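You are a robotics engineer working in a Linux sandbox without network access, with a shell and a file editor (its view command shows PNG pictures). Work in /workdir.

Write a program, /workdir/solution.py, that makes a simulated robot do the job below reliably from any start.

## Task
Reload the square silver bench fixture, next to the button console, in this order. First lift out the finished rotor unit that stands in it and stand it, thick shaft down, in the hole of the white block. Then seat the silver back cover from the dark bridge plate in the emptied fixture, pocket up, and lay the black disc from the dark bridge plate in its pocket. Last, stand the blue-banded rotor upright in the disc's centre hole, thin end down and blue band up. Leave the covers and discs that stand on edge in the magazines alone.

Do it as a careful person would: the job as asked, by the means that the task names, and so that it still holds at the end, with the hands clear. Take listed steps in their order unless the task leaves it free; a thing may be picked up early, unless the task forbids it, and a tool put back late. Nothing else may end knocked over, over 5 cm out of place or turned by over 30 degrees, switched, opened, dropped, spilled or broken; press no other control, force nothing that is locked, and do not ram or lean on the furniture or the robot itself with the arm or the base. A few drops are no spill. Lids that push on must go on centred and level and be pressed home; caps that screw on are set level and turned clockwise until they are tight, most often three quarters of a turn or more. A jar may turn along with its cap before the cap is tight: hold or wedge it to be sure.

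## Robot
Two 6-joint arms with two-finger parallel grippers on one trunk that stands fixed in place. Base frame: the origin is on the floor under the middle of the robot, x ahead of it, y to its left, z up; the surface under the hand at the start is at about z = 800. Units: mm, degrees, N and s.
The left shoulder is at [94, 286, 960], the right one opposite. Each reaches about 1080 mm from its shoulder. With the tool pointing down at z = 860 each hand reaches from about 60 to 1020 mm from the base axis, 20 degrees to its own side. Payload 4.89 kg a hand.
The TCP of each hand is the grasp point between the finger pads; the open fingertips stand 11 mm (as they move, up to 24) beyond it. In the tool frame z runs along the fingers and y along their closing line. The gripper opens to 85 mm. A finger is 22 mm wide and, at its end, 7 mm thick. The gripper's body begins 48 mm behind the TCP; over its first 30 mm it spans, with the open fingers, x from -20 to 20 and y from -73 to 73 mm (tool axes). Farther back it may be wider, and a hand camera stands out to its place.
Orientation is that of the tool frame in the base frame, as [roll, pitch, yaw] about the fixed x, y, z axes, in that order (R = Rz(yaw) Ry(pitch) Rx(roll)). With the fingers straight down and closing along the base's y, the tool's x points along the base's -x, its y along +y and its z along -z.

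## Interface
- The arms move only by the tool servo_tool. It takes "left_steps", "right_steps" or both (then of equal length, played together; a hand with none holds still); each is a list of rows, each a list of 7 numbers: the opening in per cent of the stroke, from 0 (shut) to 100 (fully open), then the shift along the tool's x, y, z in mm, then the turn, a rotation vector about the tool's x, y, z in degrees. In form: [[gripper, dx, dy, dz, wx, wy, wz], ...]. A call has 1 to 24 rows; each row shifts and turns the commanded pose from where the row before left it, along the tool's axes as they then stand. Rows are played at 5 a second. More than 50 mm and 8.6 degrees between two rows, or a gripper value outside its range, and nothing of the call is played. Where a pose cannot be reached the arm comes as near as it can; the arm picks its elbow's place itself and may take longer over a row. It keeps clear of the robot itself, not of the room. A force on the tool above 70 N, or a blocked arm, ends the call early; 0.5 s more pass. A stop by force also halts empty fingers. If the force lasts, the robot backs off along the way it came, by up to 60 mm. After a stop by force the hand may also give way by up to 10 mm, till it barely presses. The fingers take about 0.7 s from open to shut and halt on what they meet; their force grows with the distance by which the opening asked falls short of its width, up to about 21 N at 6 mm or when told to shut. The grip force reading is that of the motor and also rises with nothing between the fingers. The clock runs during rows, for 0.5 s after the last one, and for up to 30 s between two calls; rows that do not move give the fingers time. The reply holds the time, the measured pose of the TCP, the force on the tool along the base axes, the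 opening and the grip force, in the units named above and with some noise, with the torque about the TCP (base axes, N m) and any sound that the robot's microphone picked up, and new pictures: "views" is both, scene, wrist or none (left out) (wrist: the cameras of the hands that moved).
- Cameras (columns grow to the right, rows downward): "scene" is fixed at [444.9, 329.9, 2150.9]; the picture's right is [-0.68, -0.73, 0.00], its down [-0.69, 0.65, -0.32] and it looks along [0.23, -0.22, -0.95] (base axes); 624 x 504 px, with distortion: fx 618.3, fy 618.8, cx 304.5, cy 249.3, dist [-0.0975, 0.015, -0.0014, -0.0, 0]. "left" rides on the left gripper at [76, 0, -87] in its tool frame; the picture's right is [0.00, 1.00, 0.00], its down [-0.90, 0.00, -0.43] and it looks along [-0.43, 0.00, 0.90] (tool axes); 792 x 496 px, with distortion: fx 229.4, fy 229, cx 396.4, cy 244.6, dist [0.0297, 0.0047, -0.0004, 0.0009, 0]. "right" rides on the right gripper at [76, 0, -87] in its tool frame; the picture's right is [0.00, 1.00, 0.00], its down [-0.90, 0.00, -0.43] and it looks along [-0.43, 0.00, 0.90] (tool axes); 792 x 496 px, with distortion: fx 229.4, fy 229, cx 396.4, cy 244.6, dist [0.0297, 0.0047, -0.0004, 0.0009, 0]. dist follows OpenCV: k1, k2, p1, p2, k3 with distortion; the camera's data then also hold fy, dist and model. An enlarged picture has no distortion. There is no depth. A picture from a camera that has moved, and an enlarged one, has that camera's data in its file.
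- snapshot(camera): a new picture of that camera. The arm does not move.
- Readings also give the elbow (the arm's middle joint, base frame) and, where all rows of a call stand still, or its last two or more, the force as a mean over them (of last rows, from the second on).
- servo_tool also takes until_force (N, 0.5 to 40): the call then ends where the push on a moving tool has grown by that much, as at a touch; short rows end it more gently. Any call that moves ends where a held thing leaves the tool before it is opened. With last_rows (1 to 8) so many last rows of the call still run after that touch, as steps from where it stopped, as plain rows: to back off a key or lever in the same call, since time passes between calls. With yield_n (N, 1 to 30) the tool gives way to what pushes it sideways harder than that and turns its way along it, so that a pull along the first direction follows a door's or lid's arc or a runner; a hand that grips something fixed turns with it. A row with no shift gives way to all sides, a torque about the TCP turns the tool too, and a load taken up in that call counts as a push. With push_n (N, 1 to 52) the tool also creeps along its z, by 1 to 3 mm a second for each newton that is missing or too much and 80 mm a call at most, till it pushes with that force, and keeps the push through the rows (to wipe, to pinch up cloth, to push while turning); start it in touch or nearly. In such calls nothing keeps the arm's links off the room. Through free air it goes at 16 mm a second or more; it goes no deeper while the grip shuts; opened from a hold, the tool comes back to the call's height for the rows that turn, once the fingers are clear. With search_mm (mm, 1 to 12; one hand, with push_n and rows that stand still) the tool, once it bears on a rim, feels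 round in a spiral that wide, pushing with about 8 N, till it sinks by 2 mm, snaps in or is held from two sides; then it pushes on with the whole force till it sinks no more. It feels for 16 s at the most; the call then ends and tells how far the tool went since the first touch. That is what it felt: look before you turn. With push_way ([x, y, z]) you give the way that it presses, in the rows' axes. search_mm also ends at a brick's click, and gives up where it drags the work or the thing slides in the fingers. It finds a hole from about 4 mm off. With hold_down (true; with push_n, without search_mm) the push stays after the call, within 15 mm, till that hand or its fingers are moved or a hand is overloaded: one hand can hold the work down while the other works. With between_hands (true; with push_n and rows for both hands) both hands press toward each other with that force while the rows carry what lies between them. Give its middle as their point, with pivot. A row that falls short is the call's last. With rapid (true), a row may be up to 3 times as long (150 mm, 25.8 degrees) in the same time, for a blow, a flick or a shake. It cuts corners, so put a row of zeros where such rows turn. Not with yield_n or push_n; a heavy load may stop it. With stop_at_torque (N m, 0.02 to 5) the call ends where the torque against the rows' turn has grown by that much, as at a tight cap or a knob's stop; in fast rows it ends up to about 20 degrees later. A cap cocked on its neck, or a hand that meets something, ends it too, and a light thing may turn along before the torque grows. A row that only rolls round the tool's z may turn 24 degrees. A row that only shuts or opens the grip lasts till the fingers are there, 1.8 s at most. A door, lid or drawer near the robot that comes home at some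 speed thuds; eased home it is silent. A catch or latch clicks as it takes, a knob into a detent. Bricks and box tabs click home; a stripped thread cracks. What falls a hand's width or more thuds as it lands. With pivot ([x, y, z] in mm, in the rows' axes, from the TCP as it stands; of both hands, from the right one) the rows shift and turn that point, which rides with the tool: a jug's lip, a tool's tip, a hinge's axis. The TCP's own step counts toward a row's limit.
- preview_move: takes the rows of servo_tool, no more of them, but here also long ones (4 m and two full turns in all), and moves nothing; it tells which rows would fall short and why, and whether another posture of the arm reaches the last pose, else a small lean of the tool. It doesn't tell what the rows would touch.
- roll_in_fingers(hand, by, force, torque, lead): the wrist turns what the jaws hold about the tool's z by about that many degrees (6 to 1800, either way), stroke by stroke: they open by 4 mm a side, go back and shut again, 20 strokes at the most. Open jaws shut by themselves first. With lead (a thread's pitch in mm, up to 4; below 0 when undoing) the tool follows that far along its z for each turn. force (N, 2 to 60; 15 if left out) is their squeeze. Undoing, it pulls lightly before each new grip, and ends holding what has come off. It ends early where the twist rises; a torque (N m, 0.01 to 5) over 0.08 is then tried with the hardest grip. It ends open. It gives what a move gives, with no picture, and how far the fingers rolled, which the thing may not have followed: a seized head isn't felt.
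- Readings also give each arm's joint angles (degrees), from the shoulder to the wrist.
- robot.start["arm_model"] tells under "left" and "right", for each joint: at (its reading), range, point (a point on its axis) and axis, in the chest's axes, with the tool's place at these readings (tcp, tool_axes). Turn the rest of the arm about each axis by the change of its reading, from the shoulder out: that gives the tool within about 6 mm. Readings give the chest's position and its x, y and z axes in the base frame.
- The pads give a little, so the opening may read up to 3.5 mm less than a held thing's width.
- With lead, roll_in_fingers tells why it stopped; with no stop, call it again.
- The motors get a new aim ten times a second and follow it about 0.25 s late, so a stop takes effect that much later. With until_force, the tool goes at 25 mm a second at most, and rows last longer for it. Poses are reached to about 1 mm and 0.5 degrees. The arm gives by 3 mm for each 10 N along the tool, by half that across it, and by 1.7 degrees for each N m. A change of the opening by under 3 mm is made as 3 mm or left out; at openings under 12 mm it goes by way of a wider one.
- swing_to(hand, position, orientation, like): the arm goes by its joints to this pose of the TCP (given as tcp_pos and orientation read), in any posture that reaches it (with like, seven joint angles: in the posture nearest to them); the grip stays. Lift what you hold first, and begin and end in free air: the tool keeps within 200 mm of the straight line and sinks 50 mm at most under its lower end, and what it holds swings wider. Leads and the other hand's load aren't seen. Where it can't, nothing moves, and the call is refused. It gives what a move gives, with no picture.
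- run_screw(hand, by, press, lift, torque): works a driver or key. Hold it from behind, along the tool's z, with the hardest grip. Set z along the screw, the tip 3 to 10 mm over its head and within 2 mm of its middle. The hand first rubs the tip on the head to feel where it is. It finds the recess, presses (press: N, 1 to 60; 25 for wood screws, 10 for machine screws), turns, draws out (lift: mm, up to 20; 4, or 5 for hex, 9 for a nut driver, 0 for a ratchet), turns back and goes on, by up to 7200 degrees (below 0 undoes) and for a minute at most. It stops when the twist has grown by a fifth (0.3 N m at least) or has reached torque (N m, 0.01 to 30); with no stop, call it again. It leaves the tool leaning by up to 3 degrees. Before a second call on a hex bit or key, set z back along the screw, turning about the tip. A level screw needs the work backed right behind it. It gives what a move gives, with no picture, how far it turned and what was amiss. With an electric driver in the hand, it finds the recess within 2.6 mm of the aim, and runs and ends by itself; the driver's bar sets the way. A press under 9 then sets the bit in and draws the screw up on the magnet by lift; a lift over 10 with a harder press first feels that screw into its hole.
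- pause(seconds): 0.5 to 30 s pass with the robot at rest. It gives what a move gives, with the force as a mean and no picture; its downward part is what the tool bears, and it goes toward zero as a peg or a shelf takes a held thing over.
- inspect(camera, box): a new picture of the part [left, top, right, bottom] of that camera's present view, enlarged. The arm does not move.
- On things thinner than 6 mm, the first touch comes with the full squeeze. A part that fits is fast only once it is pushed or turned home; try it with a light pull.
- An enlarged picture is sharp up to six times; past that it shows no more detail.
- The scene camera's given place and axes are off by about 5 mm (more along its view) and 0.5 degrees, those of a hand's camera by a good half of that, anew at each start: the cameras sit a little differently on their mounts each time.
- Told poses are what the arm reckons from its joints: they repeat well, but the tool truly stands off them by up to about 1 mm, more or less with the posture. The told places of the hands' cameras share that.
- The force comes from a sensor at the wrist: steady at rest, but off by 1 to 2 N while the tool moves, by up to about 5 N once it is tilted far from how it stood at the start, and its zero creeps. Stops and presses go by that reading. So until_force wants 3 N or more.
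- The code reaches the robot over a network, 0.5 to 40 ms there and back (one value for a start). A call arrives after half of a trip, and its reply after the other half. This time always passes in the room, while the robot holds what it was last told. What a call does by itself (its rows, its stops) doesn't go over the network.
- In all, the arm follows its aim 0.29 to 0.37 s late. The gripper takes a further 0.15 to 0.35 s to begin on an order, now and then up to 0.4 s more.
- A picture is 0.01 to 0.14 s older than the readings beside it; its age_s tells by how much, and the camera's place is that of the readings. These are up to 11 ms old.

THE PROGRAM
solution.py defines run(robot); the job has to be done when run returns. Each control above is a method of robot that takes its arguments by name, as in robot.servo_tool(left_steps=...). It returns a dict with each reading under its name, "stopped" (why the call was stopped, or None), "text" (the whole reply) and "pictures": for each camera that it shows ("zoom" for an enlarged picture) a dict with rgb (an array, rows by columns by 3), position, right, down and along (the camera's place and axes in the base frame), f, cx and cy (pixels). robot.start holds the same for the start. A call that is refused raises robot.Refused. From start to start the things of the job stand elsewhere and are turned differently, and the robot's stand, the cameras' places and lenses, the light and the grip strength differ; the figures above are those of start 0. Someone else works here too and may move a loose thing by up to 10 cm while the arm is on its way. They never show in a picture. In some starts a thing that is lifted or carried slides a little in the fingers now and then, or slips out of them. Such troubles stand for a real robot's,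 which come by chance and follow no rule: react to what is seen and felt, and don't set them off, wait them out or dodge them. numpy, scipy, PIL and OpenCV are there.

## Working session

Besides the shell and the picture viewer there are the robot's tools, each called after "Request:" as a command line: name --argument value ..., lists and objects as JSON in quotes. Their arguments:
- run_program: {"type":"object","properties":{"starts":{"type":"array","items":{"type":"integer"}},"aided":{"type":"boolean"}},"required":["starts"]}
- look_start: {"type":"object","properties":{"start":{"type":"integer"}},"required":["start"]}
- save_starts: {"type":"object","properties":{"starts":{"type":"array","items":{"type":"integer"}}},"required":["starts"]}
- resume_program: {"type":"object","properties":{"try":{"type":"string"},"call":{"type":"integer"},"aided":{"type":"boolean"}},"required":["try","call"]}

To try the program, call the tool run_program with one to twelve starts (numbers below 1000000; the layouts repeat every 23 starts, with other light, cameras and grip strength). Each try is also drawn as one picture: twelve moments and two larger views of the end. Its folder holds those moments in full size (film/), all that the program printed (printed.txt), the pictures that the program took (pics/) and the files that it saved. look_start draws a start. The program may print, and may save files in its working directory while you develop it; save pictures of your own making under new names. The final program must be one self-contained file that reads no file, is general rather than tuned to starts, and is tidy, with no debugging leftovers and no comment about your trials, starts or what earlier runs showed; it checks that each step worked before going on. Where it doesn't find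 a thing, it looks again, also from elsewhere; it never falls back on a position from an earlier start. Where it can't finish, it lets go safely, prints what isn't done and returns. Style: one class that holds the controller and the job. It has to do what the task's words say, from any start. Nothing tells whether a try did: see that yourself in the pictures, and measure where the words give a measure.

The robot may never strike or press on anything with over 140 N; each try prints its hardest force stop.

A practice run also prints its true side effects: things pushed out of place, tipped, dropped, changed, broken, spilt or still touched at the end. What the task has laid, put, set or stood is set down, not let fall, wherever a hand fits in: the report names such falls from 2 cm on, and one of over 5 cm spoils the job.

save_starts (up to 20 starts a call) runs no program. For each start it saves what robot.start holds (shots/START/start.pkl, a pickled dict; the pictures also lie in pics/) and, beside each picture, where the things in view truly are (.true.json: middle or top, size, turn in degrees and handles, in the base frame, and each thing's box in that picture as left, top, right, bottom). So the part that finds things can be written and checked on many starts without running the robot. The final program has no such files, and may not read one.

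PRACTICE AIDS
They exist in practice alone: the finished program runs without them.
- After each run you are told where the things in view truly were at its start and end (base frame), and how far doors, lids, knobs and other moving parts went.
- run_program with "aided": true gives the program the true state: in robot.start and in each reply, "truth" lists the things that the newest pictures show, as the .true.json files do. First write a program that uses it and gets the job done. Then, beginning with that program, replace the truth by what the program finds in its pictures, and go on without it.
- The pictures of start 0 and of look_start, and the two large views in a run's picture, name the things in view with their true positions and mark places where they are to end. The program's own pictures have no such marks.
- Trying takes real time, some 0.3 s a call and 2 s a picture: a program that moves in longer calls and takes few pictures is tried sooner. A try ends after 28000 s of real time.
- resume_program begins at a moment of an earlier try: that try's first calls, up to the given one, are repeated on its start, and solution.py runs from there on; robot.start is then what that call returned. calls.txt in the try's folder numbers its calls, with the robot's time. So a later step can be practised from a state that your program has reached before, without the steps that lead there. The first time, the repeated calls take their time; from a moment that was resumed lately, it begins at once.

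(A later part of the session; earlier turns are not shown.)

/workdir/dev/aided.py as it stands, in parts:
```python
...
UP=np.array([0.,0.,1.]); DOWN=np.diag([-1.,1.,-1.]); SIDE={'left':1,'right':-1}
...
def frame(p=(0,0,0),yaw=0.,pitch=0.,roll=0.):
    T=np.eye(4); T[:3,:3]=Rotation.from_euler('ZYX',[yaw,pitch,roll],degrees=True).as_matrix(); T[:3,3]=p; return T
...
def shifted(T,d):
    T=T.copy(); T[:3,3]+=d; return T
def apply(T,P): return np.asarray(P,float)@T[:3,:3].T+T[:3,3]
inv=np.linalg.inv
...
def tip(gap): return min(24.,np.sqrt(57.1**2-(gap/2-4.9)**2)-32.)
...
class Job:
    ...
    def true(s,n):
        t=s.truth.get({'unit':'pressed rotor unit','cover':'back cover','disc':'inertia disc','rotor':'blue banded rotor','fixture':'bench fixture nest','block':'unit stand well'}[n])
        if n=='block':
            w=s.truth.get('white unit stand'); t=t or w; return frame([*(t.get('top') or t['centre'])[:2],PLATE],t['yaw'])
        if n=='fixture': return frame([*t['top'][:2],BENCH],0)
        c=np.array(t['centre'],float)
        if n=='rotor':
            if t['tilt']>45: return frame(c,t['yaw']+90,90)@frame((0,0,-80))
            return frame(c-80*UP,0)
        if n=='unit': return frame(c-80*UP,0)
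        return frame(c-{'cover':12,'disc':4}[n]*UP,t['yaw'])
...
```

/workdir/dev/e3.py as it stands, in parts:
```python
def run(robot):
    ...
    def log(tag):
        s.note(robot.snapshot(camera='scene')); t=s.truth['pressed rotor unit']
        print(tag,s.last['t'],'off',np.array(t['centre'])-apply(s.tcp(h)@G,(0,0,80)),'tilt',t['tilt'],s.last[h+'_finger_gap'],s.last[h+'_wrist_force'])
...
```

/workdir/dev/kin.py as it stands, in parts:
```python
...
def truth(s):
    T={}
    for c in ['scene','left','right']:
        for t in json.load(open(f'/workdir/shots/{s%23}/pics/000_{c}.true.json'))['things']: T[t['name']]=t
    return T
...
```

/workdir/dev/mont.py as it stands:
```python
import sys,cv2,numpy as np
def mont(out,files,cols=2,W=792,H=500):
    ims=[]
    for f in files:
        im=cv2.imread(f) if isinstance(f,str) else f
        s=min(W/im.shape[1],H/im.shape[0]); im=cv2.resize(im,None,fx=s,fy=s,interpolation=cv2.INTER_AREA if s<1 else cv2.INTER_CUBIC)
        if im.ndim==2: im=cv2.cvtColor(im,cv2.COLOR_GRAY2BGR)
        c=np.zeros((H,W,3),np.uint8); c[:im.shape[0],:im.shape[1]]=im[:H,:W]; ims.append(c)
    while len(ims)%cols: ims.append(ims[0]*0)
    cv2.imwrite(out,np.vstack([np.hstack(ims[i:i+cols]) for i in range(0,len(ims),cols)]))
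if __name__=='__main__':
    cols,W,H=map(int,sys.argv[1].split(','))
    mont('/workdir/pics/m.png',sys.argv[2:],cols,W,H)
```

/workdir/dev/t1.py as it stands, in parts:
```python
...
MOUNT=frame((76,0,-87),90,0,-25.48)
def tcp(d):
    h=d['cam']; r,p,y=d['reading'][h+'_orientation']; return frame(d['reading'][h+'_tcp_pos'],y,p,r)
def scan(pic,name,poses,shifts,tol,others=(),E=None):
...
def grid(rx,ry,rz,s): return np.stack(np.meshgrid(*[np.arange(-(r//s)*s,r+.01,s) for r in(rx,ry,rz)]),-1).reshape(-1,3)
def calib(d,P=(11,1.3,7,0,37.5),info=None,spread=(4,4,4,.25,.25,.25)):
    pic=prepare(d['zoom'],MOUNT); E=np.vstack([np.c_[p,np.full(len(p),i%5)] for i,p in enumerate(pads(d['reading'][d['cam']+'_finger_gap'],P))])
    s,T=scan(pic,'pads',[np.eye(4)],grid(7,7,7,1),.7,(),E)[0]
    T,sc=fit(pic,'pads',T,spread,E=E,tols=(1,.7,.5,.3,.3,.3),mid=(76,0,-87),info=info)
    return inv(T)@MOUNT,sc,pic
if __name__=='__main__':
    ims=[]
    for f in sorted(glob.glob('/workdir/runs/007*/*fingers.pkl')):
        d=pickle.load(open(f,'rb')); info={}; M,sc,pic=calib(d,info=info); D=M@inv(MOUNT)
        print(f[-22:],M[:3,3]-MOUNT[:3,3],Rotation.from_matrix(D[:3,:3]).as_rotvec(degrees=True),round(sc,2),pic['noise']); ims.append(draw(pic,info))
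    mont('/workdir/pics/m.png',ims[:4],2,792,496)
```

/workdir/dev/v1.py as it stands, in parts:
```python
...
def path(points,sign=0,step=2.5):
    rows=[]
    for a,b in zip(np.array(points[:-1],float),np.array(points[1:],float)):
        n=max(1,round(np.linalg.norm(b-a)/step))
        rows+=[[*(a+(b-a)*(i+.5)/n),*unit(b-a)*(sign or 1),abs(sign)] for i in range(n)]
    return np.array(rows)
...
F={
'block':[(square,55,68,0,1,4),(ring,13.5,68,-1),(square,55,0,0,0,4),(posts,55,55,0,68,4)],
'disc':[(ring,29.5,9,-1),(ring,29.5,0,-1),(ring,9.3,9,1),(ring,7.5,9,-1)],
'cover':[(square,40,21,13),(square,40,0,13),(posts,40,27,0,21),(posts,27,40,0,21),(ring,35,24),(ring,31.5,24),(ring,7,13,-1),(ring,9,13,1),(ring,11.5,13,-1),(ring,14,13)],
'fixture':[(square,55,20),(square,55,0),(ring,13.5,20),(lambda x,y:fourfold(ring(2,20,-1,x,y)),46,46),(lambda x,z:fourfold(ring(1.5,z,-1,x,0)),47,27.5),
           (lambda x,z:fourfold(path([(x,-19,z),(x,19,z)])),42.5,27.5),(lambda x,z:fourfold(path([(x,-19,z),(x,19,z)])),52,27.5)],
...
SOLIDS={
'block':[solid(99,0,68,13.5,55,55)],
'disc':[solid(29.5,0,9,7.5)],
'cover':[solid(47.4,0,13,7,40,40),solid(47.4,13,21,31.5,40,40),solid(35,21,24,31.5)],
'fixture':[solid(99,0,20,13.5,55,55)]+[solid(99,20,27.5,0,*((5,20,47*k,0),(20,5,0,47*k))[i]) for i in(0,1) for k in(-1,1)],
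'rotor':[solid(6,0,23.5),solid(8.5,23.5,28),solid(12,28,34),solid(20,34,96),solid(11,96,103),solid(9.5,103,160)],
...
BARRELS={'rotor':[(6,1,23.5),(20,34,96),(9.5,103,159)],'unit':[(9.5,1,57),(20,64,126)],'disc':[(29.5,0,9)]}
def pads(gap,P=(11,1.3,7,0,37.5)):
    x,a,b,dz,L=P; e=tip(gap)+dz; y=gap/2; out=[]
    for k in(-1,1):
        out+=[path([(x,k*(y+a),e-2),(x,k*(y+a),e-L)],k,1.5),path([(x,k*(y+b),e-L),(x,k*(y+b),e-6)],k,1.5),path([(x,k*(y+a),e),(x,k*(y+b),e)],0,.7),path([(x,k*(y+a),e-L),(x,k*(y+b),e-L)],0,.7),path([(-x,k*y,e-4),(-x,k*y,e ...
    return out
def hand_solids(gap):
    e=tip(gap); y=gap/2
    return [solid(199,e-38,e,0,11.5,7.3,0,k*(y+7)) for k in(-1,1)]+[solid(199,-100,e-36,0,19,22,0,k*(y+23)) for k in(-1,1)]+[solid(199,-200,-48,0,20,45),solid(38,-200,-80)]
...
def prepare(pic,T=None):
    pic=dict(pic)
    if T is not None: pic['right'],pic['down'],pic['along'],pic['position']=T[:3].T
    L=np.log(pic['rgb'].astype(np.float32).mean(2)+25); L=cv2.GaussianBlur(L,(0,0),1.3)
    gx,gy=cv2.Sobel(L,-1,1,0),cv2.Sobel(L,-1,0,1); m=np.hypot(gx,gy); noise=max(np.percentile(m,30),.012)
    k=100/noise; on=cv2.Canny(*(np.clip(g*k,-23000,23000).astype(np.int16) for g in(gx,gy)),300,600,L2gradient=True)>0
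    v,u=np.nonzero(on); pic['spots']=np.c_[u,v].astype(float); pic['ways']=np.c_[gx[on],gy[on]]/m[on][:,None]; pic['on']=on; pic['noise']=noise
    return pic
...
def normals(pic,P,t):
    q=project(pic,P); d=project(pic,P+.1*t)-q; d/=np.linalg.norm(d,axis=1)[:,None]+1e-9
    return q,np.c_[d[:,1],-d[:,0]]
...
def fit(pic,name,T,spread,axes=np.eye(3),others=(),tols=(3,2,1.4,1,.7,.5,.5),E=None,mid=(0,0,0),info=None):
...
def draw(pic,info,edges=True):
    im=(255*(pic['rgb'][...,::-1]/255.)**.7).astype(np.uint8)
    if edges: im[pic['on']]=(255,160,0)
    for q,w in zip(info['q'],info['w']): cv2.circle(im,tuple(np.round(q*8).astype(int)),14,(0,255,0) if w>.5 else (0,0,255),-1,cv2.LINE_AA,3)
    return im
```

View /workdir/pics/m.png

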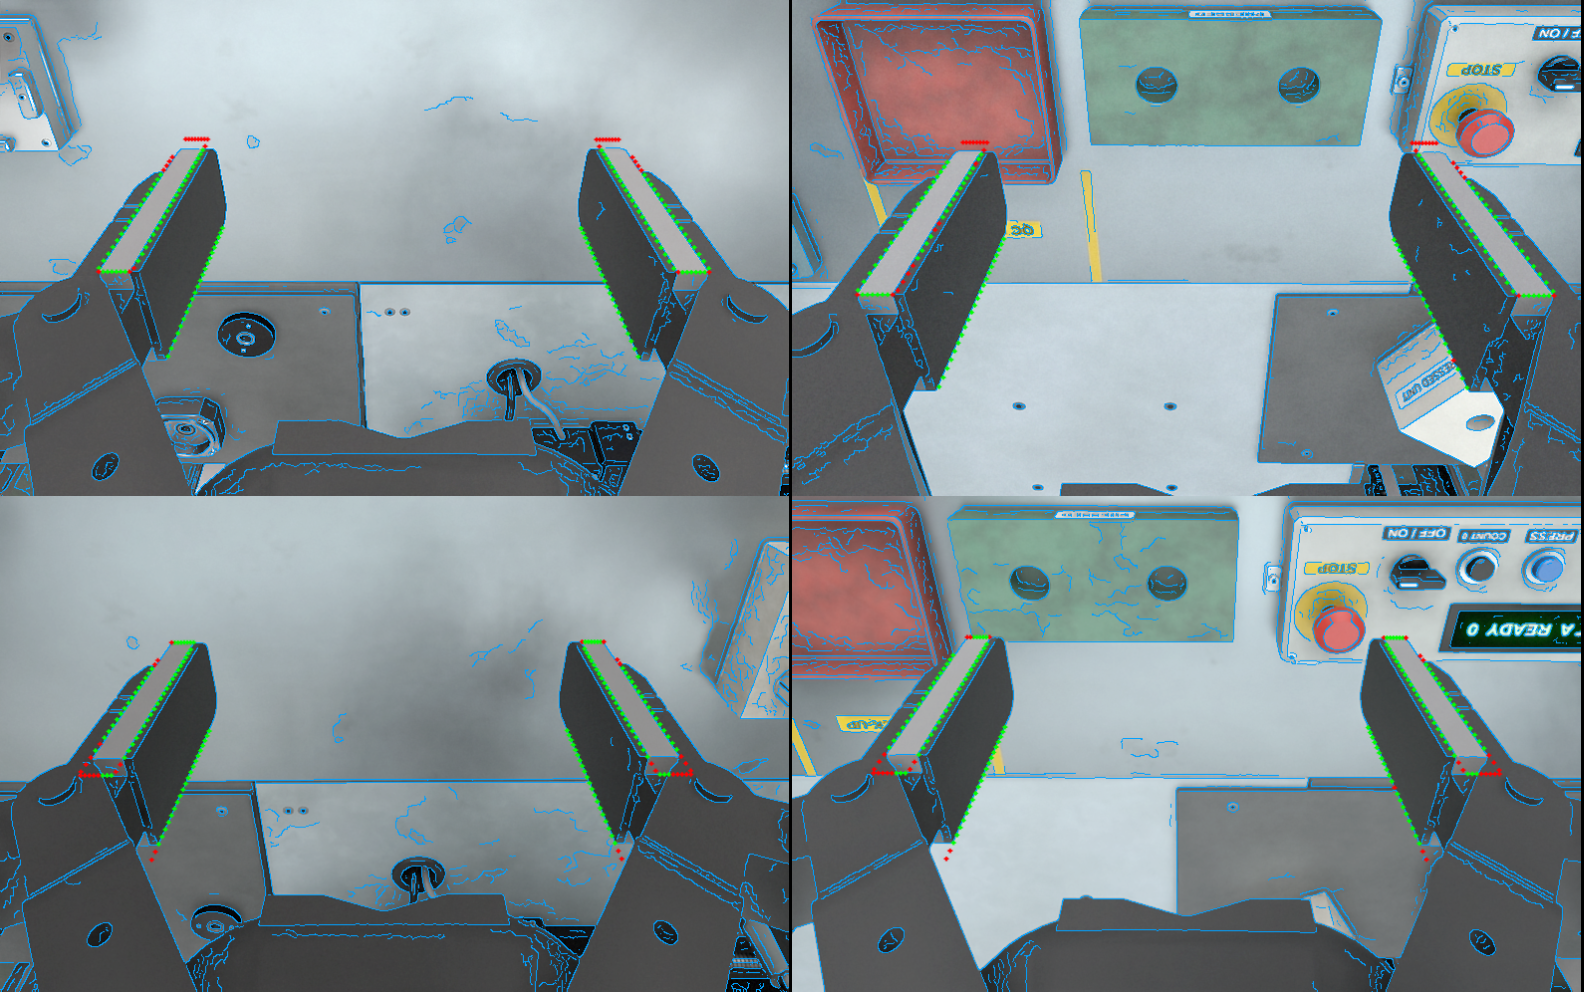

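```bash
cd /workdir; python3 - <<'E'
import re
s=open('dev/v1.py').read()
a=s.index('def pads'); b=s.index('def hand_solids')
s=s[:a]+'''PAD=dict(x=11,a=1.3,b=7,e=-2.,n=-35.,c=6.5,y=0.)
def pads(gap,P=None):
    P=P or PAD; x,a,b=P['x'],P['a'],P['b']; e=tip(gap)+P['e']; n=tip(gap)+P['n']; y=gap/2; out=[]
    for k in(-1,1):
        out+=[path([(x,k*(y+a),e-1),(x,k*(y+a),n)],k,1.5),path([(x,k*(y+b),n),(x,k*(y+b),e-6)],k,1.5),path([(x,k*(y+a),e),(x,k*(y+b-1),e)],0,.6),path([(x,k*(y+a+.5),n),(x,k*(y+b-.5),n)],0,.6),path([(-x,k*(y+P['y']),e-3),(-x,k*(y+P['y']),n)],0,1.5),
              path([(P['c'],k*(y+a+.5),n),(P['c'],k*(y+b-.5),n)],0,.6)]
    return out
'''+s[b:]
open('dev/v1.py','w').write(s)
s=open('dev/t1.py').read()
s=s.replace("P=(11,1.3,7,0,37.5)","P=None").replace("i%5","i%6").replace("grid(7,7,7,1)","grid(8,8,11,1)")
s=s.replace("ims.append(draw(pic,info))","ims.append(draw(pic,info)); I.append(info)").replace("ims=[]","ims=[]; I=[]; PAD.update(eval(sys.argv[1]))")
s+='''    for k,ax in enumerate((1,1,2,2,1,0)):
        o=[]
        for i in I:
            m=(i['e'][:,7]==k)&(i['w']>.02); g=i['g'][m,ax]*(np.sign(i['e'][m,1]) if ax==1 else 1); o.append((i['r'][m]*g).sum()/((g*g).sum()+1e-9))
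        print(k,np.array(o),np.median(o).round(2))
'''
open('dev/t1.py','w').write(s)
E
python3 dev/t1.py "dict(e=-2,n=-36.3)"
```

```text
_start0/03_fingers.pkl [ 1.34 -0.99  1.65] [ 0.03  0.02 -0.01] 0.76 0.016552364
_start0/04_fingers.pkl [-4.44 -2.65 10.98] [ 0.05 -0.02 -0.05] 0.79 0.022323573
_start1/03_fingers.pkl [ 1.25  1.2  -1.53] [-0.09  0.02  0.08] 0.79 0.01632078
_start1/04_fingers.pkl [-0.32 -0.03  0.66] [ 0.07  0.03 -0.07] 0.8 0.016535081
_start2/03_fingers.pkl [-2.38  1.34  3.9 ] [-0.08  0.03  0.04] 0.67 0.024559772
_start2/04_fingers.pkl [-4.76  1.    4.62] [-0.    0.01 -0.  ] 0.82 0.015704684
_start4/03_fingers.pkl [ 2.34 -2.62  2.22] [ 0.03 -0.01 -0.05] 0.79 0.01901241
_start4/04_fingers.pkl [0.15 1.37 0.93] [-0.05  0.01  0.04] 0.79 0.027147708
_start5/03_fingers.pkl [-1.94  0.66  0.1 ] [-0.05  0.    0.07] 0.76 0.014991964
_start5/04_fingers.pkl [-2.4  -0.79  3.73] [-0.02  0.01  0.02] 0.79 0.03218456
_start7/03_fingers.pkl [-0.99 -0.98  1.54] [-0.    0.02  0.  ] 0.8 0.025364175
_start7/04_fingers.pkl [-1.31  0.12  1.93] [ 0.07 -0.   -0.07] 0.79 0.020737188
0 [0.23 0.25 0.15 0.12 0.36 0.15 0.17 0.15 0.19 0.18 0.1  0.18] 0.17
1 [-0.26 -0.19 -0.23 -0.18 -0.1  -0.22 -0.17 -0.2  -0.26 -0.25 -0.2  -0.21] -0.2
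2 [-0.4  -0.1  -0.41 -0.5  -0.44 -0.3  -0.29 -0.31 -0.48 -0.22 -0.36 -0.22] -0.34
3 [-0.11 -0.19 -0.09 -0.14 -0.16 -0.15 -0.14 -0.17 -0.16 -0.18 -0.13 -0.22] -0.16
4 [0.04 0.09 0.08 0.1  0.2  0.07 0.12 0.06 0.06 0.09 0.12 0.04] 0.08
5 [0.3  0.26 0.26 0.32 0.27 0.34 0.33 0.42 0.36 0.31 0.36 0.32] 0.32
```

View /workdir/pics/m.png

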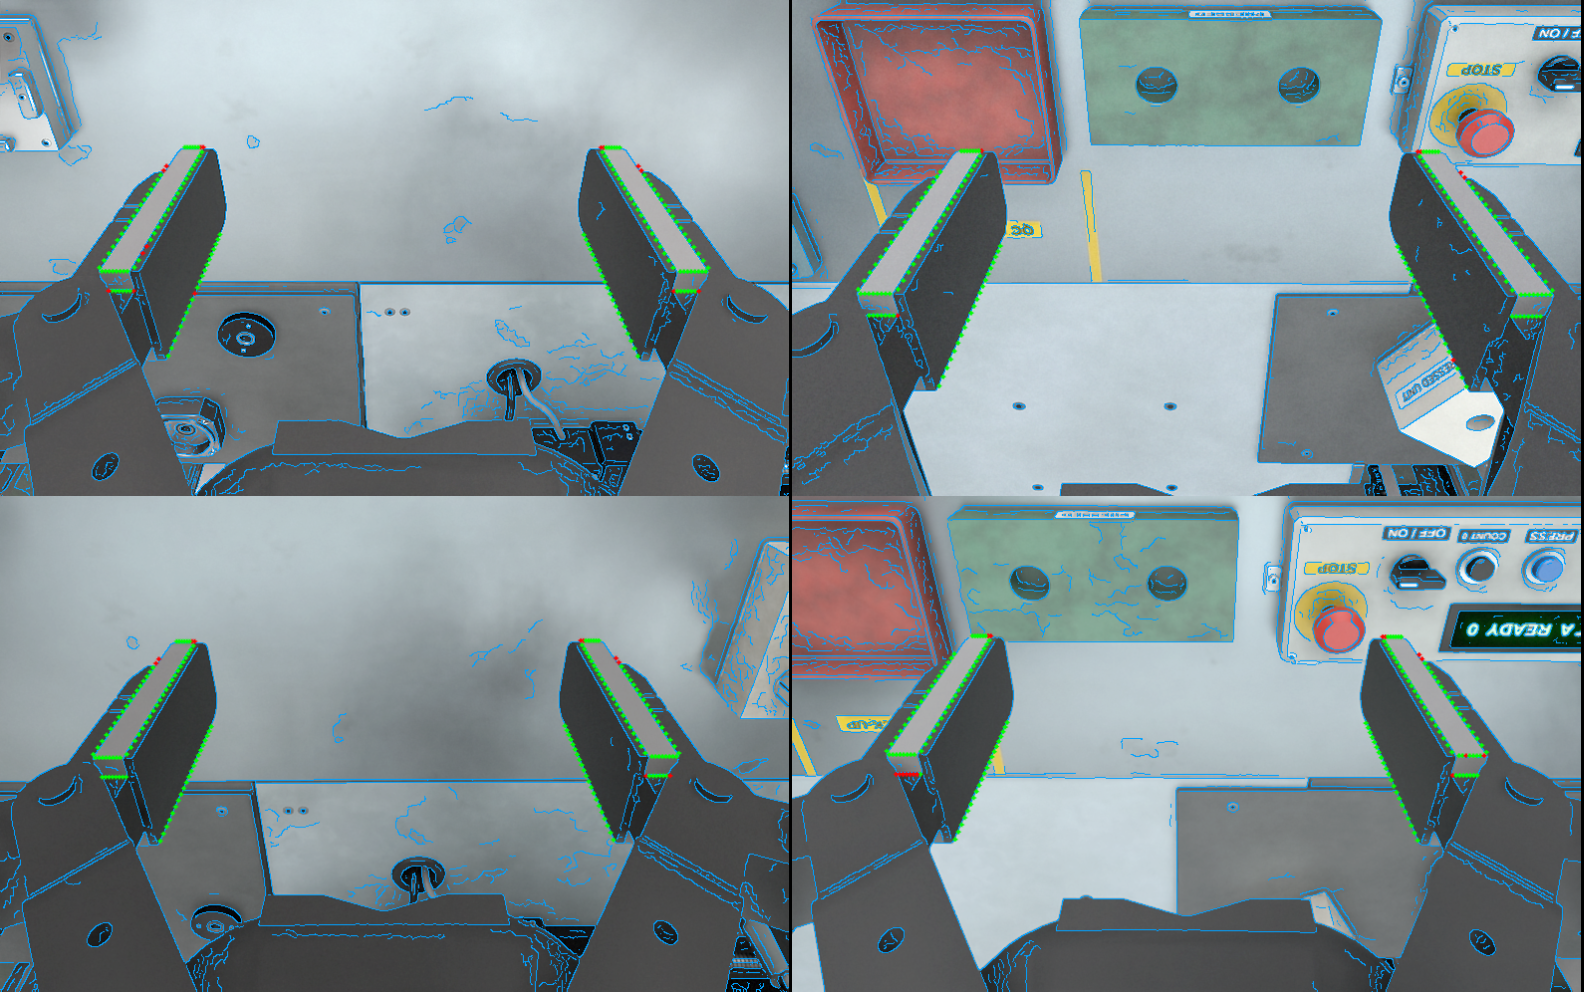

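```bash
cd /workdir; sed -i 's/^PAD=.*/PAD=dict(x=11,a=1.45,b=6.8,e=-2.3,n=-36.45,c=6.85,y=0.08)/' dev/v1.py
cat > dev/t2.py <<'E'
from t1 import *
import v1
NAMES={'unit':'pressed rotor unit','cover':'back cover','disc':'inertia disc','rotor':'blue banded rotor','fixture':'bench fixture nest','block':'unit stand well'}
MID={'unit':80,'cap':145,'rotor':80,'cover':12,'disc':4.5,'block':68,'fixture':20}
def true(truth,n):
    t=truth.get(NAMES[n])
    if t is None: return None
    if n=='block': return frame([*t['top'][:2],806],t['yaw'])
    if n=='fixture': return frame([*t['top'][:2],800],0)
    c=np.array(t['centre'],float)
    if n=='rotor':
        if t['tilt']>45: return frame(c,t['yaw']+90,90)@frame((0,0,-80))
        return frame(c-80*UP,0)
    if n=='unit': return frame(c-80*UP,0)
    return frame(c-{'cover':12,'disc':4}[n]*UP,t['yaw'])
def data(names,tags=None,runs='00[567]*'):
    for run in sorted(glob.glob('/workdir/runs/'+runs)):
        M={}
        for f in sorted(glob.glob(run+'/*.pkl')):
            tag=f.split('/')[-1][3:-4]; n,_,k=tag.partition('_')
            if tag!='fingers' and(n not in names or(tags is not None and k not in tags)): continue
            d=pickle.load(open(f,'rb')); h=d['cam']
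            if tag=='fingers': M[h]=calib(d)[0]; continue
            if h=='scene': continue
            T=true(d['truth'],n)
            if T is None: continue
            X=tcp(d); pic=prepare(d['zoom'],X@M[h]); others=[(hand_solids(d['reading'][h+'_finger_gap']),X)]
            for m in NAMES:
                if m!=n:
                    A=X@d['held'][h][1] if d['held'][h] and d['held'][h][0]==m else true(d['truth'],m)
                    if A is not None and np.linalg.norm(A[:3,3]-T[:3,3])<200: others.append((SOLIDS[m],A))
            yield f[14:-4],n,k,d,pic,T,X,others
def tune(n,I):
    for k in sorted(set(np.concatenate([i['e'][:,7] for i in I]))):
        A=[];b=[];w=[];W=[]
        for i in I:
            m=i['e'][:,7]==k; e=i['e'][m]; g=i['g'][m]; out=np.cross(e[:,3:6],UP); nn=np.linalg.norm(out,axis=1)
            out[nn<.1]=e[nn<.1,:3]*[1,1,0]; out/=np.linalg.norm(out,axis=1)[:,None]; out*=np.sign((out*e[:,:3]).sum(1))[:,None]
            A.append(np.c_[(g*out).sum(1),g[:,2]]); b.append(i['r'][m]); w.append(i['w'][m])
        A,b,w=np.vstack(A),np.concatenate(b),np.concatenate(w); u=(w>.01)*1.; x=np.zeros(2)
        for _ in range(10):
            x=np.linalg.solve(A.T@(A*u[:,None])+np.eye(2)*3,A.T@(u*b)); u=(w>.01)*np.exp(-.5*((b-A@x)/.35)**2)
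        f=F[n][int(k)][1:] if k<100 else ('barrel',BARRELS[n][int(k)-100])
        print('  ',n,f,'N',len(w),'hit %.2f'%w.mean(),'then %.2f'%u.mean(),'dr,dz',x)
if __name__=='__main__':
    n=sys.argv[1]; tags=sys.argv[2].split(','); I=[]; ims=[]; D=[]
    for f,_,k,d,pic,T,X,others in data([n if n!='cap' else 'unit'],tags):
        mid=(0,0,MID[n]); info={}; T0=T
        if n=='cap': T=T@frame(yaw=-4)
        s,T1=scan(pic,n,[T],grid(4,4,3,1),.8,others)[0]
        T1,sc=fit(pic,n,T1,(4,4,4,.3,.3,2),others=others,tols=(1.4,1,.7,.5,.5,.5),mid=mid,info=info)
        if not info: continue
        e=apply(T1,mid)-apply(T0,mid); I.append(info); im=draw(pic,info); cv2.putText(im,f,(5,25),0,.8,(0,255,255),2); ims.append(im); D.append(e@X[:3,:3])
        if len(sys.argv)>3: print(f.ljust(28),d['cam'][0],'%.2f %.2f'%(s,sc),'world',e,'tool',e@X[:3,:3],'rot',Rotation.from_matrix(T1[:3,:3]@T0[:3,:3].T).as_rotvec(degrees=True))
    print('tool median',np.median(D,0),'mad',1.48*np.median(abs(D-np.median(D,0)),0),len(D))
    tune(n,I); mont('/workdir/pics/m.png',ims[::max(1,len(ims)//6)][:6],3,660,414)
E
cd dev; time python3 t2.py cover far,near,in,put v
```

```text
005_start0/14_cover_far      l 0.74 0.63 world [ 2.23  0.07 -3.45] tool [-0.89  0.06  4.01] rot [ 0.01 -0.47  0.19]
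005_start0/15_cover_near     l 0.61 0.63 world [ 2.99  1.34 -2.58] tool [-1.95  1.28  3.46] rot [ 0.08 -0.58  0.11]
005_start0/16_cover_far      l 0.74 0.63 world [ 3.7   1.03 -2.89] tool [-1.58  1.11  4.4 ] rot [-0.09  0.13  0.59]
005_start0/17_cover_near     l 0.78 0.65 world [ 3.35  0.83 -2.09] tool [-1.75  0.91  3.52] rot [-0.04  0.06  0.5 ]
005_start0/18_cover_in       l 0.75 0.68 world [ 2.83  0.79 -1.33] tool [-1.68  0.84  2.62] rot [-0.28 -0.    0.93]
005_start0/22_cover_put      l 0.75 0.63 world [ 0.93 -2.6  -1.85] tool [-1.23  0.94  2.94] rot [0.24 0.17 0.1 ]
006_start0/14_cover_far      l 0.72 0.63 world [ 2.16  0.36 -3.07] tool [-0.98  0.32  3.63] rot [-0.03 -0.5   0.37]
006_start0/15_cover_near     l 0.75 0.64 world [ 2.68  0.06 -2.87] tool [-1.55  0.02  3.61] rot [-0.04  0.12  0.52]
006_start0/16_cover_in       l 0.75 0.68 world [ 1.99  0.01 -1.69] tool [-1.29 -0.02  2.27] rot [0.01 0.17 0.47]
007_start1/14_cover_far      l 0.73 0.61 world [ 1.61 -1.33 -3.53] tool [ 0.37 -0.06  4.08] rot [-0.23 -0.32 -0.61]
007_start1/15_cover_near     l 0.79 0.68 world [ 2.44 -1.83 -2.8 ] tool [-0.83  0.06  4.06] rot [ 0.12  0.28 -0.33]
007_start1/16_cover_in       l 0.74 0.65 world [ 1.75 -1.05 -1.91] tool [-0.51  0.25  2.74] rot [-0.24 -0.23 -0.64]
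007_start1/19_cover_far      l 0.70 0.58 world [ 0.94 -0.1  -3.  ] tool [-0.95 -0.1   2.99] rot [-0.05 -0.09  0.  ]
007_start1/20_cover_near     l 0.67 0.56 world [ 0.94 -0.2  -1.85] tool [-0.94 -0.2   1.85] rot [ 0.06 -0.26  0.2 ]
007_start1/21_cover_in       l 0.65 0.54 world [ 0.84  0.05 -2.01] tool [-0.85  0.05  2.01] rot [-0.02  0.02 -0.05]
007_start1/25_cover_put      l 0.73 0.64 world [ 0.39  0.01 -1.95] tool [-0.39  0.02  1.95] rot [-0.02 -0.11 -0.22]
007_start2/14_cover_far      l 0.70 0.62 world [ 0.49 -1.12 -4.31] tool [-0.57 -0.84  4.36] rot [-0.1  -0.27  0.07]
007_start2/15_cover_near     l 0.72 0.65 world [ 0.05 -0.41 -3.34] tool [ 0.03 -0.36  3.35] rot [-0.13 -0.29  0.03]
007_start2/16_cover_in       l 0.75 0.67 world [ 0.37 -0.44 -3.42] tool [-0.25 -0.27  3.44] rot [-0.13 -0.32  0.25]
007_start2/20_cover_put      l 0.70 0.62 world [-0.95  0.06 -2.46] tool [1.14 0.04 2.38] rot [-0.   -0.04 -0.41]
007_start4/14_cover_far      l 0.74 0.63 world [ 1.7  -2.84 -2.79] tool [-1.73 -1.1   3.81] rot [ 0.05  0.01 -0.26]
007_start4/15_cover_near     l 0.74 0.64 world [ 1.98 -2.71 -2.04] tool [-2.14 -0.79  3.19] rot [ 0.17  0.13 -0.2 ]
007_start4/16_cover_in       l 0.76 0.67 world [ 1.37 -2.44 -1.32] tool [-1.85 -1.    2.27] rot [-0.25 -0.24 -0.07]
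007_start4/20_cover_put      l 0.71 0.59 world [ 0.9  -0.09 -1.82] tool [-0.08 -0.1   2.03] rot [ 0.04 -0.2  -0.13]
007_start7/14_cover_far      l 0.71 0.61 world [ 3.07 -0.33 -2.84] tool [-1.38 -0.46  3.94] rot [-0.02 -0.35 -0.4 ]
007_start7/15_cover_near     l 0.72 0.61 world [ 3.06  0.12 -2.25] tool [-1.64 -0.03  3.43] rot [-0.03  0.18 -0.4 ]
007_start7/16_cover_in       l 0.70 0.61 world [ 2.31 -0.22 -1.15] tool [-1.49 -0.34  2.09] rot [-0.04  0.16 -0.42]
007_start7/20_cover_put      l 0.70 0.57 world [ 4.99  0.03 -2.77] tool [-3.06  0.02  4.82] rot [-0.    0.3   0.08]
tool median [-1.1  -0.    3.39] mad [0.83 0.39 0.98] 28
   cover (40, 21, 13) N 3131 hit 0.74 then 0.71 dr,dz [-0.02  0.06]
   cover (40, 0, 13) N 874 hit 0.72 then 0.75 dr,dz [-0.15  0.01]
   cover (40, 27, 0, 21) N 463 hit 0.66 then 0.64 dr,dz [-0.03 -0.  ]
   cover (27, 40, 0, 21) N 463 hit 0.54 then 0.53 dr,dz [-0.12  0.  ]
   cover (35, 24) N 2071 hit 0.22 then 0.41 dr,dz [-1.46  0.29]
   cover (31.5, 24) N 1878 hit 0.58 then 0.70 dr,dz [ 0.43 -0.24]
   cover (7, 13, -1) N 665 hit 0.90 then 0.90 dr,dz [-0.12  0.05]
   cover (9, 13, 1) N 778 hit 0.85 then 0.89 dr,dz [0.19 0.13]
   cover (11.5, 13, -1) N 880 hit 0.66 then 0.87 dr,dz [0.48 0.17]
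   cover (14, 13) N 1016 hit 0.75 then 0.80 dr,dz [0.01 0.07]
real	0m6.491s
user	0m10.819s
sys	0m0.543s
```

View /workdir/pics/m.png

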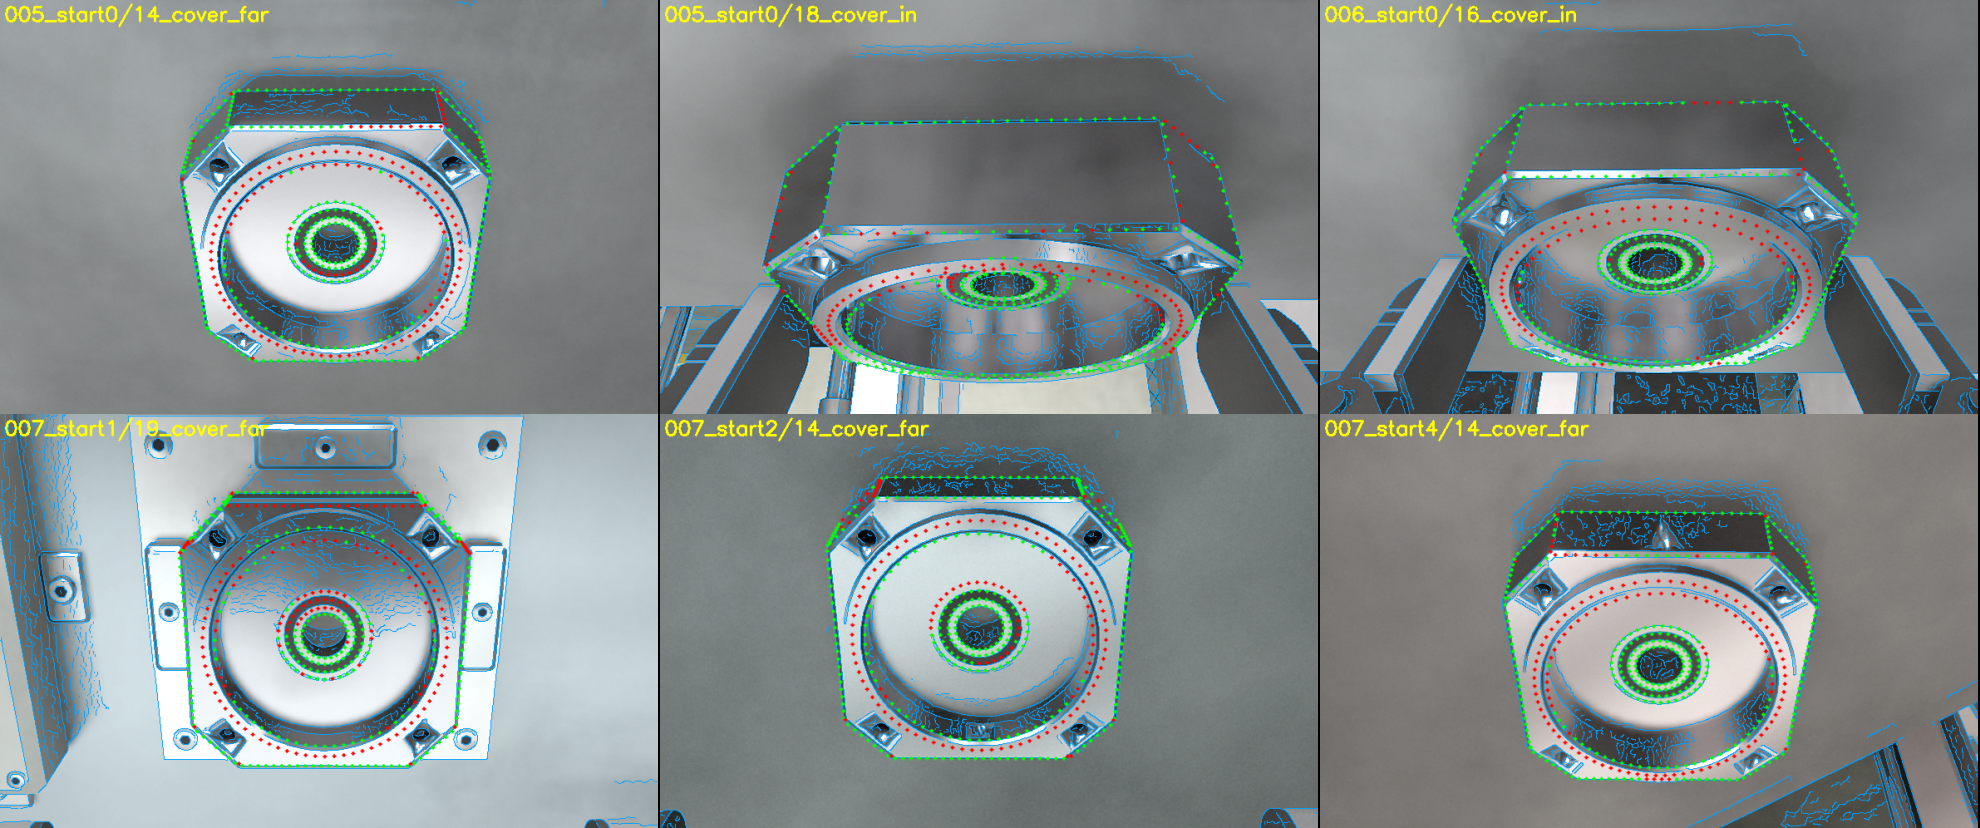

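```bash
cd /workdir/dev; python3 - <<'E'
s=open('t1.py').read()
s=s.replace("return inv(T)@MOUNT,sc,pic","return shifted(inv(T)@MOUNT,BIAS),sc,pic").replace("def tcp","BIAS=np.array([1.0,0,-2.2])\ndef tcp")
open('t1.py','w').write(s)
E
cat > t3.py <<'E'
from t2 import *
from scipy.ndimage import maximum_filter
def circles(n,tags,r0,r1,z0,z1,model=None,spread=(4,4,4,.3,.3,2),runs='00[567]*',st=.2):
    rs,zs=np.arange(r0,r1,st),np.arange(z0,z1,st); R,Z=np.meshgrid(rs,zs); acc=np.zeros((2,2)+R.shape); N=0
    for f,_,k,d,pic,T,X,others in data([n],tags,runs):
        m=model or n; mid=(0,0,MID[m])
        if m=='cap': T=T@frame(yaw=-4)
        s,T1=scan(pic,m,[T],grid(4,4,3,1),.8,others)[0]
        T,sc=fit(pic,m,T1,spread,others=others,tols=(1.4,1,.7,.5,.5,.5),mid=mid)
        if sc<.35: continue
        H,W=pic['on'].shape; mm=(apply(T,mid)-pic['position'])@pic['along']/pic['f']; ang=np.arctan2(*pic['ways'].T[::-1]); u,v=pic['spots'].T.astype(int); maps=np.zeros((24,H,W),np.float32)
        for b in range(24):
            im=np.ones((H,W),np.uint8); k=np.cos(ang-b*np.pi/12)>.96; im[v[k],u[k]]=0
            maps[b]=np.exp(-.5*(cv2.distanceTransform(im,cv2.DIST_L2,3).clip(0,99)*mm/.25)**2)
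        eye=apply(inv(T),pic['position']); a0=np.arctan2(eye[1],eye[0]); N+=1
        for a in np.arange(36)*np.pi/18+.05:
            c,s=np.cos(a+a0),np.sin(a+a0); P=apply(T,np.c_[R.ravel()*c,R.ravel()*s,Z.ravel()]); q,nn=normals(pic,P,T[:3,:3]@[-s,c,0]); b=np.round(np.arctan2(nn[:,1],nn[:,0])*12/np.pi).astype(int)
            q=q.round().astype(int)
            for j in(0,1): acc[int(np.cos(a)<0),j]+=maps[(b+12*j)%24,q[:,1].clip(0,H-1),q[:,0].clip(0,W-1)].reshape(R.shape)/18
    acc/=N; print(n,N)
    for nm,A in(('all',acc.sum((0,1))/2),('near',acc[0].sum(0))):
        pk=np.argwhere((A==maximum_filter(A,9))&(A>.3)); pk=sorted(pk,key=lambda p:-A[tuple(p)])[:14]
        print(nm,'; '.join('r%.1f z%.1f %.2f(%+.2f)'%(rs[j],zs[i],A[i,j],(acc[:,0,i,j]-acc[:,1,i,j]).mean() if nm=='all' else acc[0,0,i,j]-acc[0,1,i,j]) for i,j in pk))
    return acc
if __name__=='__main__':
    circles('cover',['far','near','in','put'],4,42,10,27)
    circles('disc',['far','near','in','held'],4,32,-3,12)
    circles('block',['','under'],10,17,64,72)
    circles('fixture',['','under'],10,17,16,24)
    circles('unit',['far','put'],3,38,150,163,'cap')
E
time python3 t3.py; for a in "disc far,near,in" "block ,under" "fixture ,under" "cap far,near,put" "unit far,near,in,put" "rotor far,near,in,rest"; do python3 t2.py $a; cp ../pics/m.png ../pics/m_${a% *}.png; done; python3 mont.py 1,1980,828 ../pics/m_disc.png ../pics/m_fixture.png
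```

```text
cover 28
all r6.8 z13.0 0.79(-0.78); r9.2 z13.2 0.78(+0.77); r12.0 z13.2 0.77(-0.76); r14.0 z13.2 0.66(+0.37); r32.4 z23.4 0.64(-0.30); r33.0 z24.6 0.62(-0.32); r37.8 z24.4 0.43(+0.21); r38.0 z21.2 0.36(-0.11); r32.2 z13.6 0.32(-0.05)
near r6.8 z13.0 0.78(-0.77); r12.0 z13.0 0.71(-0.70); r9.2 z13.0 0.70(+0.69); r38.0 z21.2 0.53(-0.18); r37.6 z24.2 0.52(+0.30); r32.4 z23.4 0.52(-0.02); r33.0 z24.4 0.52(-0.31); r14.2 z13.4 0.51(+0.26)
disc 28
all r9.0 z9.2 0.95(+0.95); r7.6 z9.2 0.93(-0.60); r29.2 z9.2 0.92(-0.32); r29.8 z0.8 0.44(-0.21); r5.0 z3.0 0.38(+0.21); r6.6 z0.8 0.33(+0.19)
near r7.6 z9.0 1.01(-0.88); r9.0 z9.2 0.95(+0.95); r29.8 z8.2 0.90(-0.24); r29.8 z0.8 0.81(-0.46); r26.6 z-2.4 0.35(+0.02)
block 14
all r13.4 z67.4 0.80(-0.80)
near r13.4 z67.4 0.91(-0.91)
fixture 12
all r14.6 z19.6 0.53(-0.41); r13.6 z19.0 0.53(+0.15)
near r14.4 z19.4 0.70(-0.61); r14.4 z22.8 0.44(+0.06)
unit 12
all r12.0 z154.4 0.52(-0.46); r9.2 z154.8 0.43(+0.37); r6.6 z154.4 0.40(-0.34); r14.0 z156.0 0.35(-0.22); r16.8 z154.2 0.33(+0.09); r33.6 z156.2 0.32(-0.10); r18.4 z156.0 0.30(+0.05)
near r11.8 z154.2 0.63(-0.62); r6.6 z154.4 0.59(-0.52); r9.2 z154.8 0.55(+0.47); r16.8 z154.8 0.35(+0.26); r3.0 z158.8 0.33(+0.32); r19.2 z156.2 0.32(-0.02); r33.2 z155.6 0.31(+0.08)
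tool median [ 1.14 -0.17 -2.15] mad [0.25 0.41 0.81] 18
   disc (29.5, 9, -1) N 1170 hit 0.85 then 0.80 dr,dz [ 0.12 -0.23]
   disc (29.5, 0, -1) N 486 hit 0.94 then 0.95 dr,dz [0.09 0.3 ]
   disc (9.3, 9, 1) N 504 hit 0.87 then 0.98 dr,dz [-0.25  0.12]
   disc (7.5, 9, -1) N 450 hit 0.80 then 0.83 dr,dz [0.12 0.08]
   disc ('barrel', (29.5, 0, 9)) N 144 hit 0.91 then 0.97 dr,dz [ 0.16 -0.  ]
tool median [ 0.99 -0.35 -1.6 ] mad [0.37 0.22 0.51] 14
   block (55, 68, 0, 1, 4) N 1295 hit 0.93 then 0.96 dr,dz [-0.    0.09]
   block (13.5, 68, -1) N 457 hit 0.79 then 0.93 dr,dz [-0.16 -0.52]
   block (55, 0, 0, 0, 4) N 200 hit 0.94 then 0.97 dr,dz [-0.03  0.22]
   block (55, 55, 0, 68, 4) N 333 hit 0.96 then 0.96 dr,dz [0.02 0.  ]
tool median [ 1.59 -0.03 -4.1 ] mad [0.68 0.59 0.53] 12
   fixture (55, 20) N 1385 hit 0.89 then 0.91 dr,dz [ 0.09 -0.02]
   fixture (55, 0) N 264 hit 0.71 then 0.80 dr,dz [-0.13  0.61]
   fixture (13.5, 20) N 293 hit 0.71 then 0.79 dr,dz [ 0.07 -0.56]
   fixture (46, 46) N 540 hit 0.19 then 0.41 dr,dz [-0.26 -0.21]
   fixture (47, 27.5) N 469 hit 0.77 then 0.79 dr,dz [0.12 0.07]
   fixture (42.5, 27.5) N 499 hit 0.76 then 0.83 dr,dz [-0.06 -0.26]
   fixture (52, 27.5) N 558 hit 0.83 then 0.83 dr,dz [-0.09 -0.01]
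tool median [ 2.38 -0.12  3.17] mad [1.3  0.42 0.35] 24
   cap (40, 134, 13) N 997 hit 0.44 then 0.52 dr,dz [-0.65 -0.47]
   cap (40, 155, 13) N 2784 hit 0.63 then 0.67 dr,dz [0.01 0.03]
   cap (40, 27, 134, 155) N 417 hit 0.45 then 0.50 dr,dz [ 0.06 -0.  ]
   cap (27, 40, 134, 155) N 384 hit 0.39 then 0.41 dr,dz [0.08 0.  ]
   cap (6, 160) N 528 hit 0.31 then 0.44 dr,dz [0.01 0.37]
   cap (9, 156) N 672 hit 0.35 then 0.50 dr,dz [0.05 0.07]
   cap (11.5, 156) N 768 hit 0.43 then 0.54 dr,dz [ 0.14 -0.06]
   cap (14, 156) N 888 hit 0.52 then 0.59 dr,dz [-0.   -0.15]
tool median [ 2.02 -0.3   3.25] mad [0.52 0.23 0.73] 33
   unit (9.5, 1) N 55 hit 0.42 then 0.55 dr,dz [ 0.04 -0.04]
   unit (20, 64) N 630 hit 0.78 then 0.85 dr,dz [-0.01 -0.08]
   unit (20, 95) N 774 hit 0.51 then 0.67 dr,dz [-0.09 -0.08]
   unit (20, 126) N 112 hit 0.67 then 0.69 dr,dz [ 0.11 -0.01]
   unit (35, 131) N 242 hit 0.58 then 0.59 dr,dz [-0.15 -0.  ]
   unit ('barrel', (9.5, 1, 57)) N 1154 hit 0.49 then 0.53 dr,dz [0.04 0.  ]
   unit ('barrel', (20, 64, 126)) N 1671 hit 0.72 then 0.73 dr,dz [-0.02 -0.  ]
tool median [-1.56 -0.72  0.64] mad [0.72 0.54 1.17] 28
   rotor (6, 1) N 362 hit 0.21 then 0.40 dr,dz [ 0.17 -0.42]
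   rotor (8.5, 23.5) N 488 hit 0.18 then 0.33 dr,dz [ 0.15 -0.37]
   rotor (12, 28) N 543 hit 0.49 then 0.66 dr,dz [ 0.07 -0.02]
   rotor (20, 34) N 915 hit 0.59 then 0.72 dr,dz [-0.19  0.08]
   rotor (20, 65) N 656 hit 0.45 then 0.64 dr,dz [ 0.08 -0.04]
   rotor (20, 96) N 774 hit 0.57 then 0.72 dr,dz [-0.02  0.16]
   rotor (11, 103) N 240 hit 0.33 then 0.51 dr,dz [ 0.19 -0.3 ]
   rotor (9.5, 110) N 275 hit 0.11 then 0.20 dr,dz [ 0.09 -0.2 ]
   rotor (9.5, 120) N 335 hit 0.14 then 0.34 dr,dz [-0.51 -0.53]
   rotor (9.5, 159) N 340 hit 0.56 then 0.74 dr,dz [ 0.07 -0.15]
   rotor ('barrel', (6, 1, 23.5)) N 592 hit 0.71 then 0.78 dr,dz [0.1 0. ]
   rotor ('barrel', (20, 34, 96)) N 1736 hit 0.79 then 0.78 dr,dz [-0.01 -0.  ]
   rotor ('barrel', (9.5, 103, 159)) N 1105 hit 0.61 then 0.68 dr,dz [0.13 0.  ]
real	0m34.397s
user	0m46.411s
sys	0m1.981s
```

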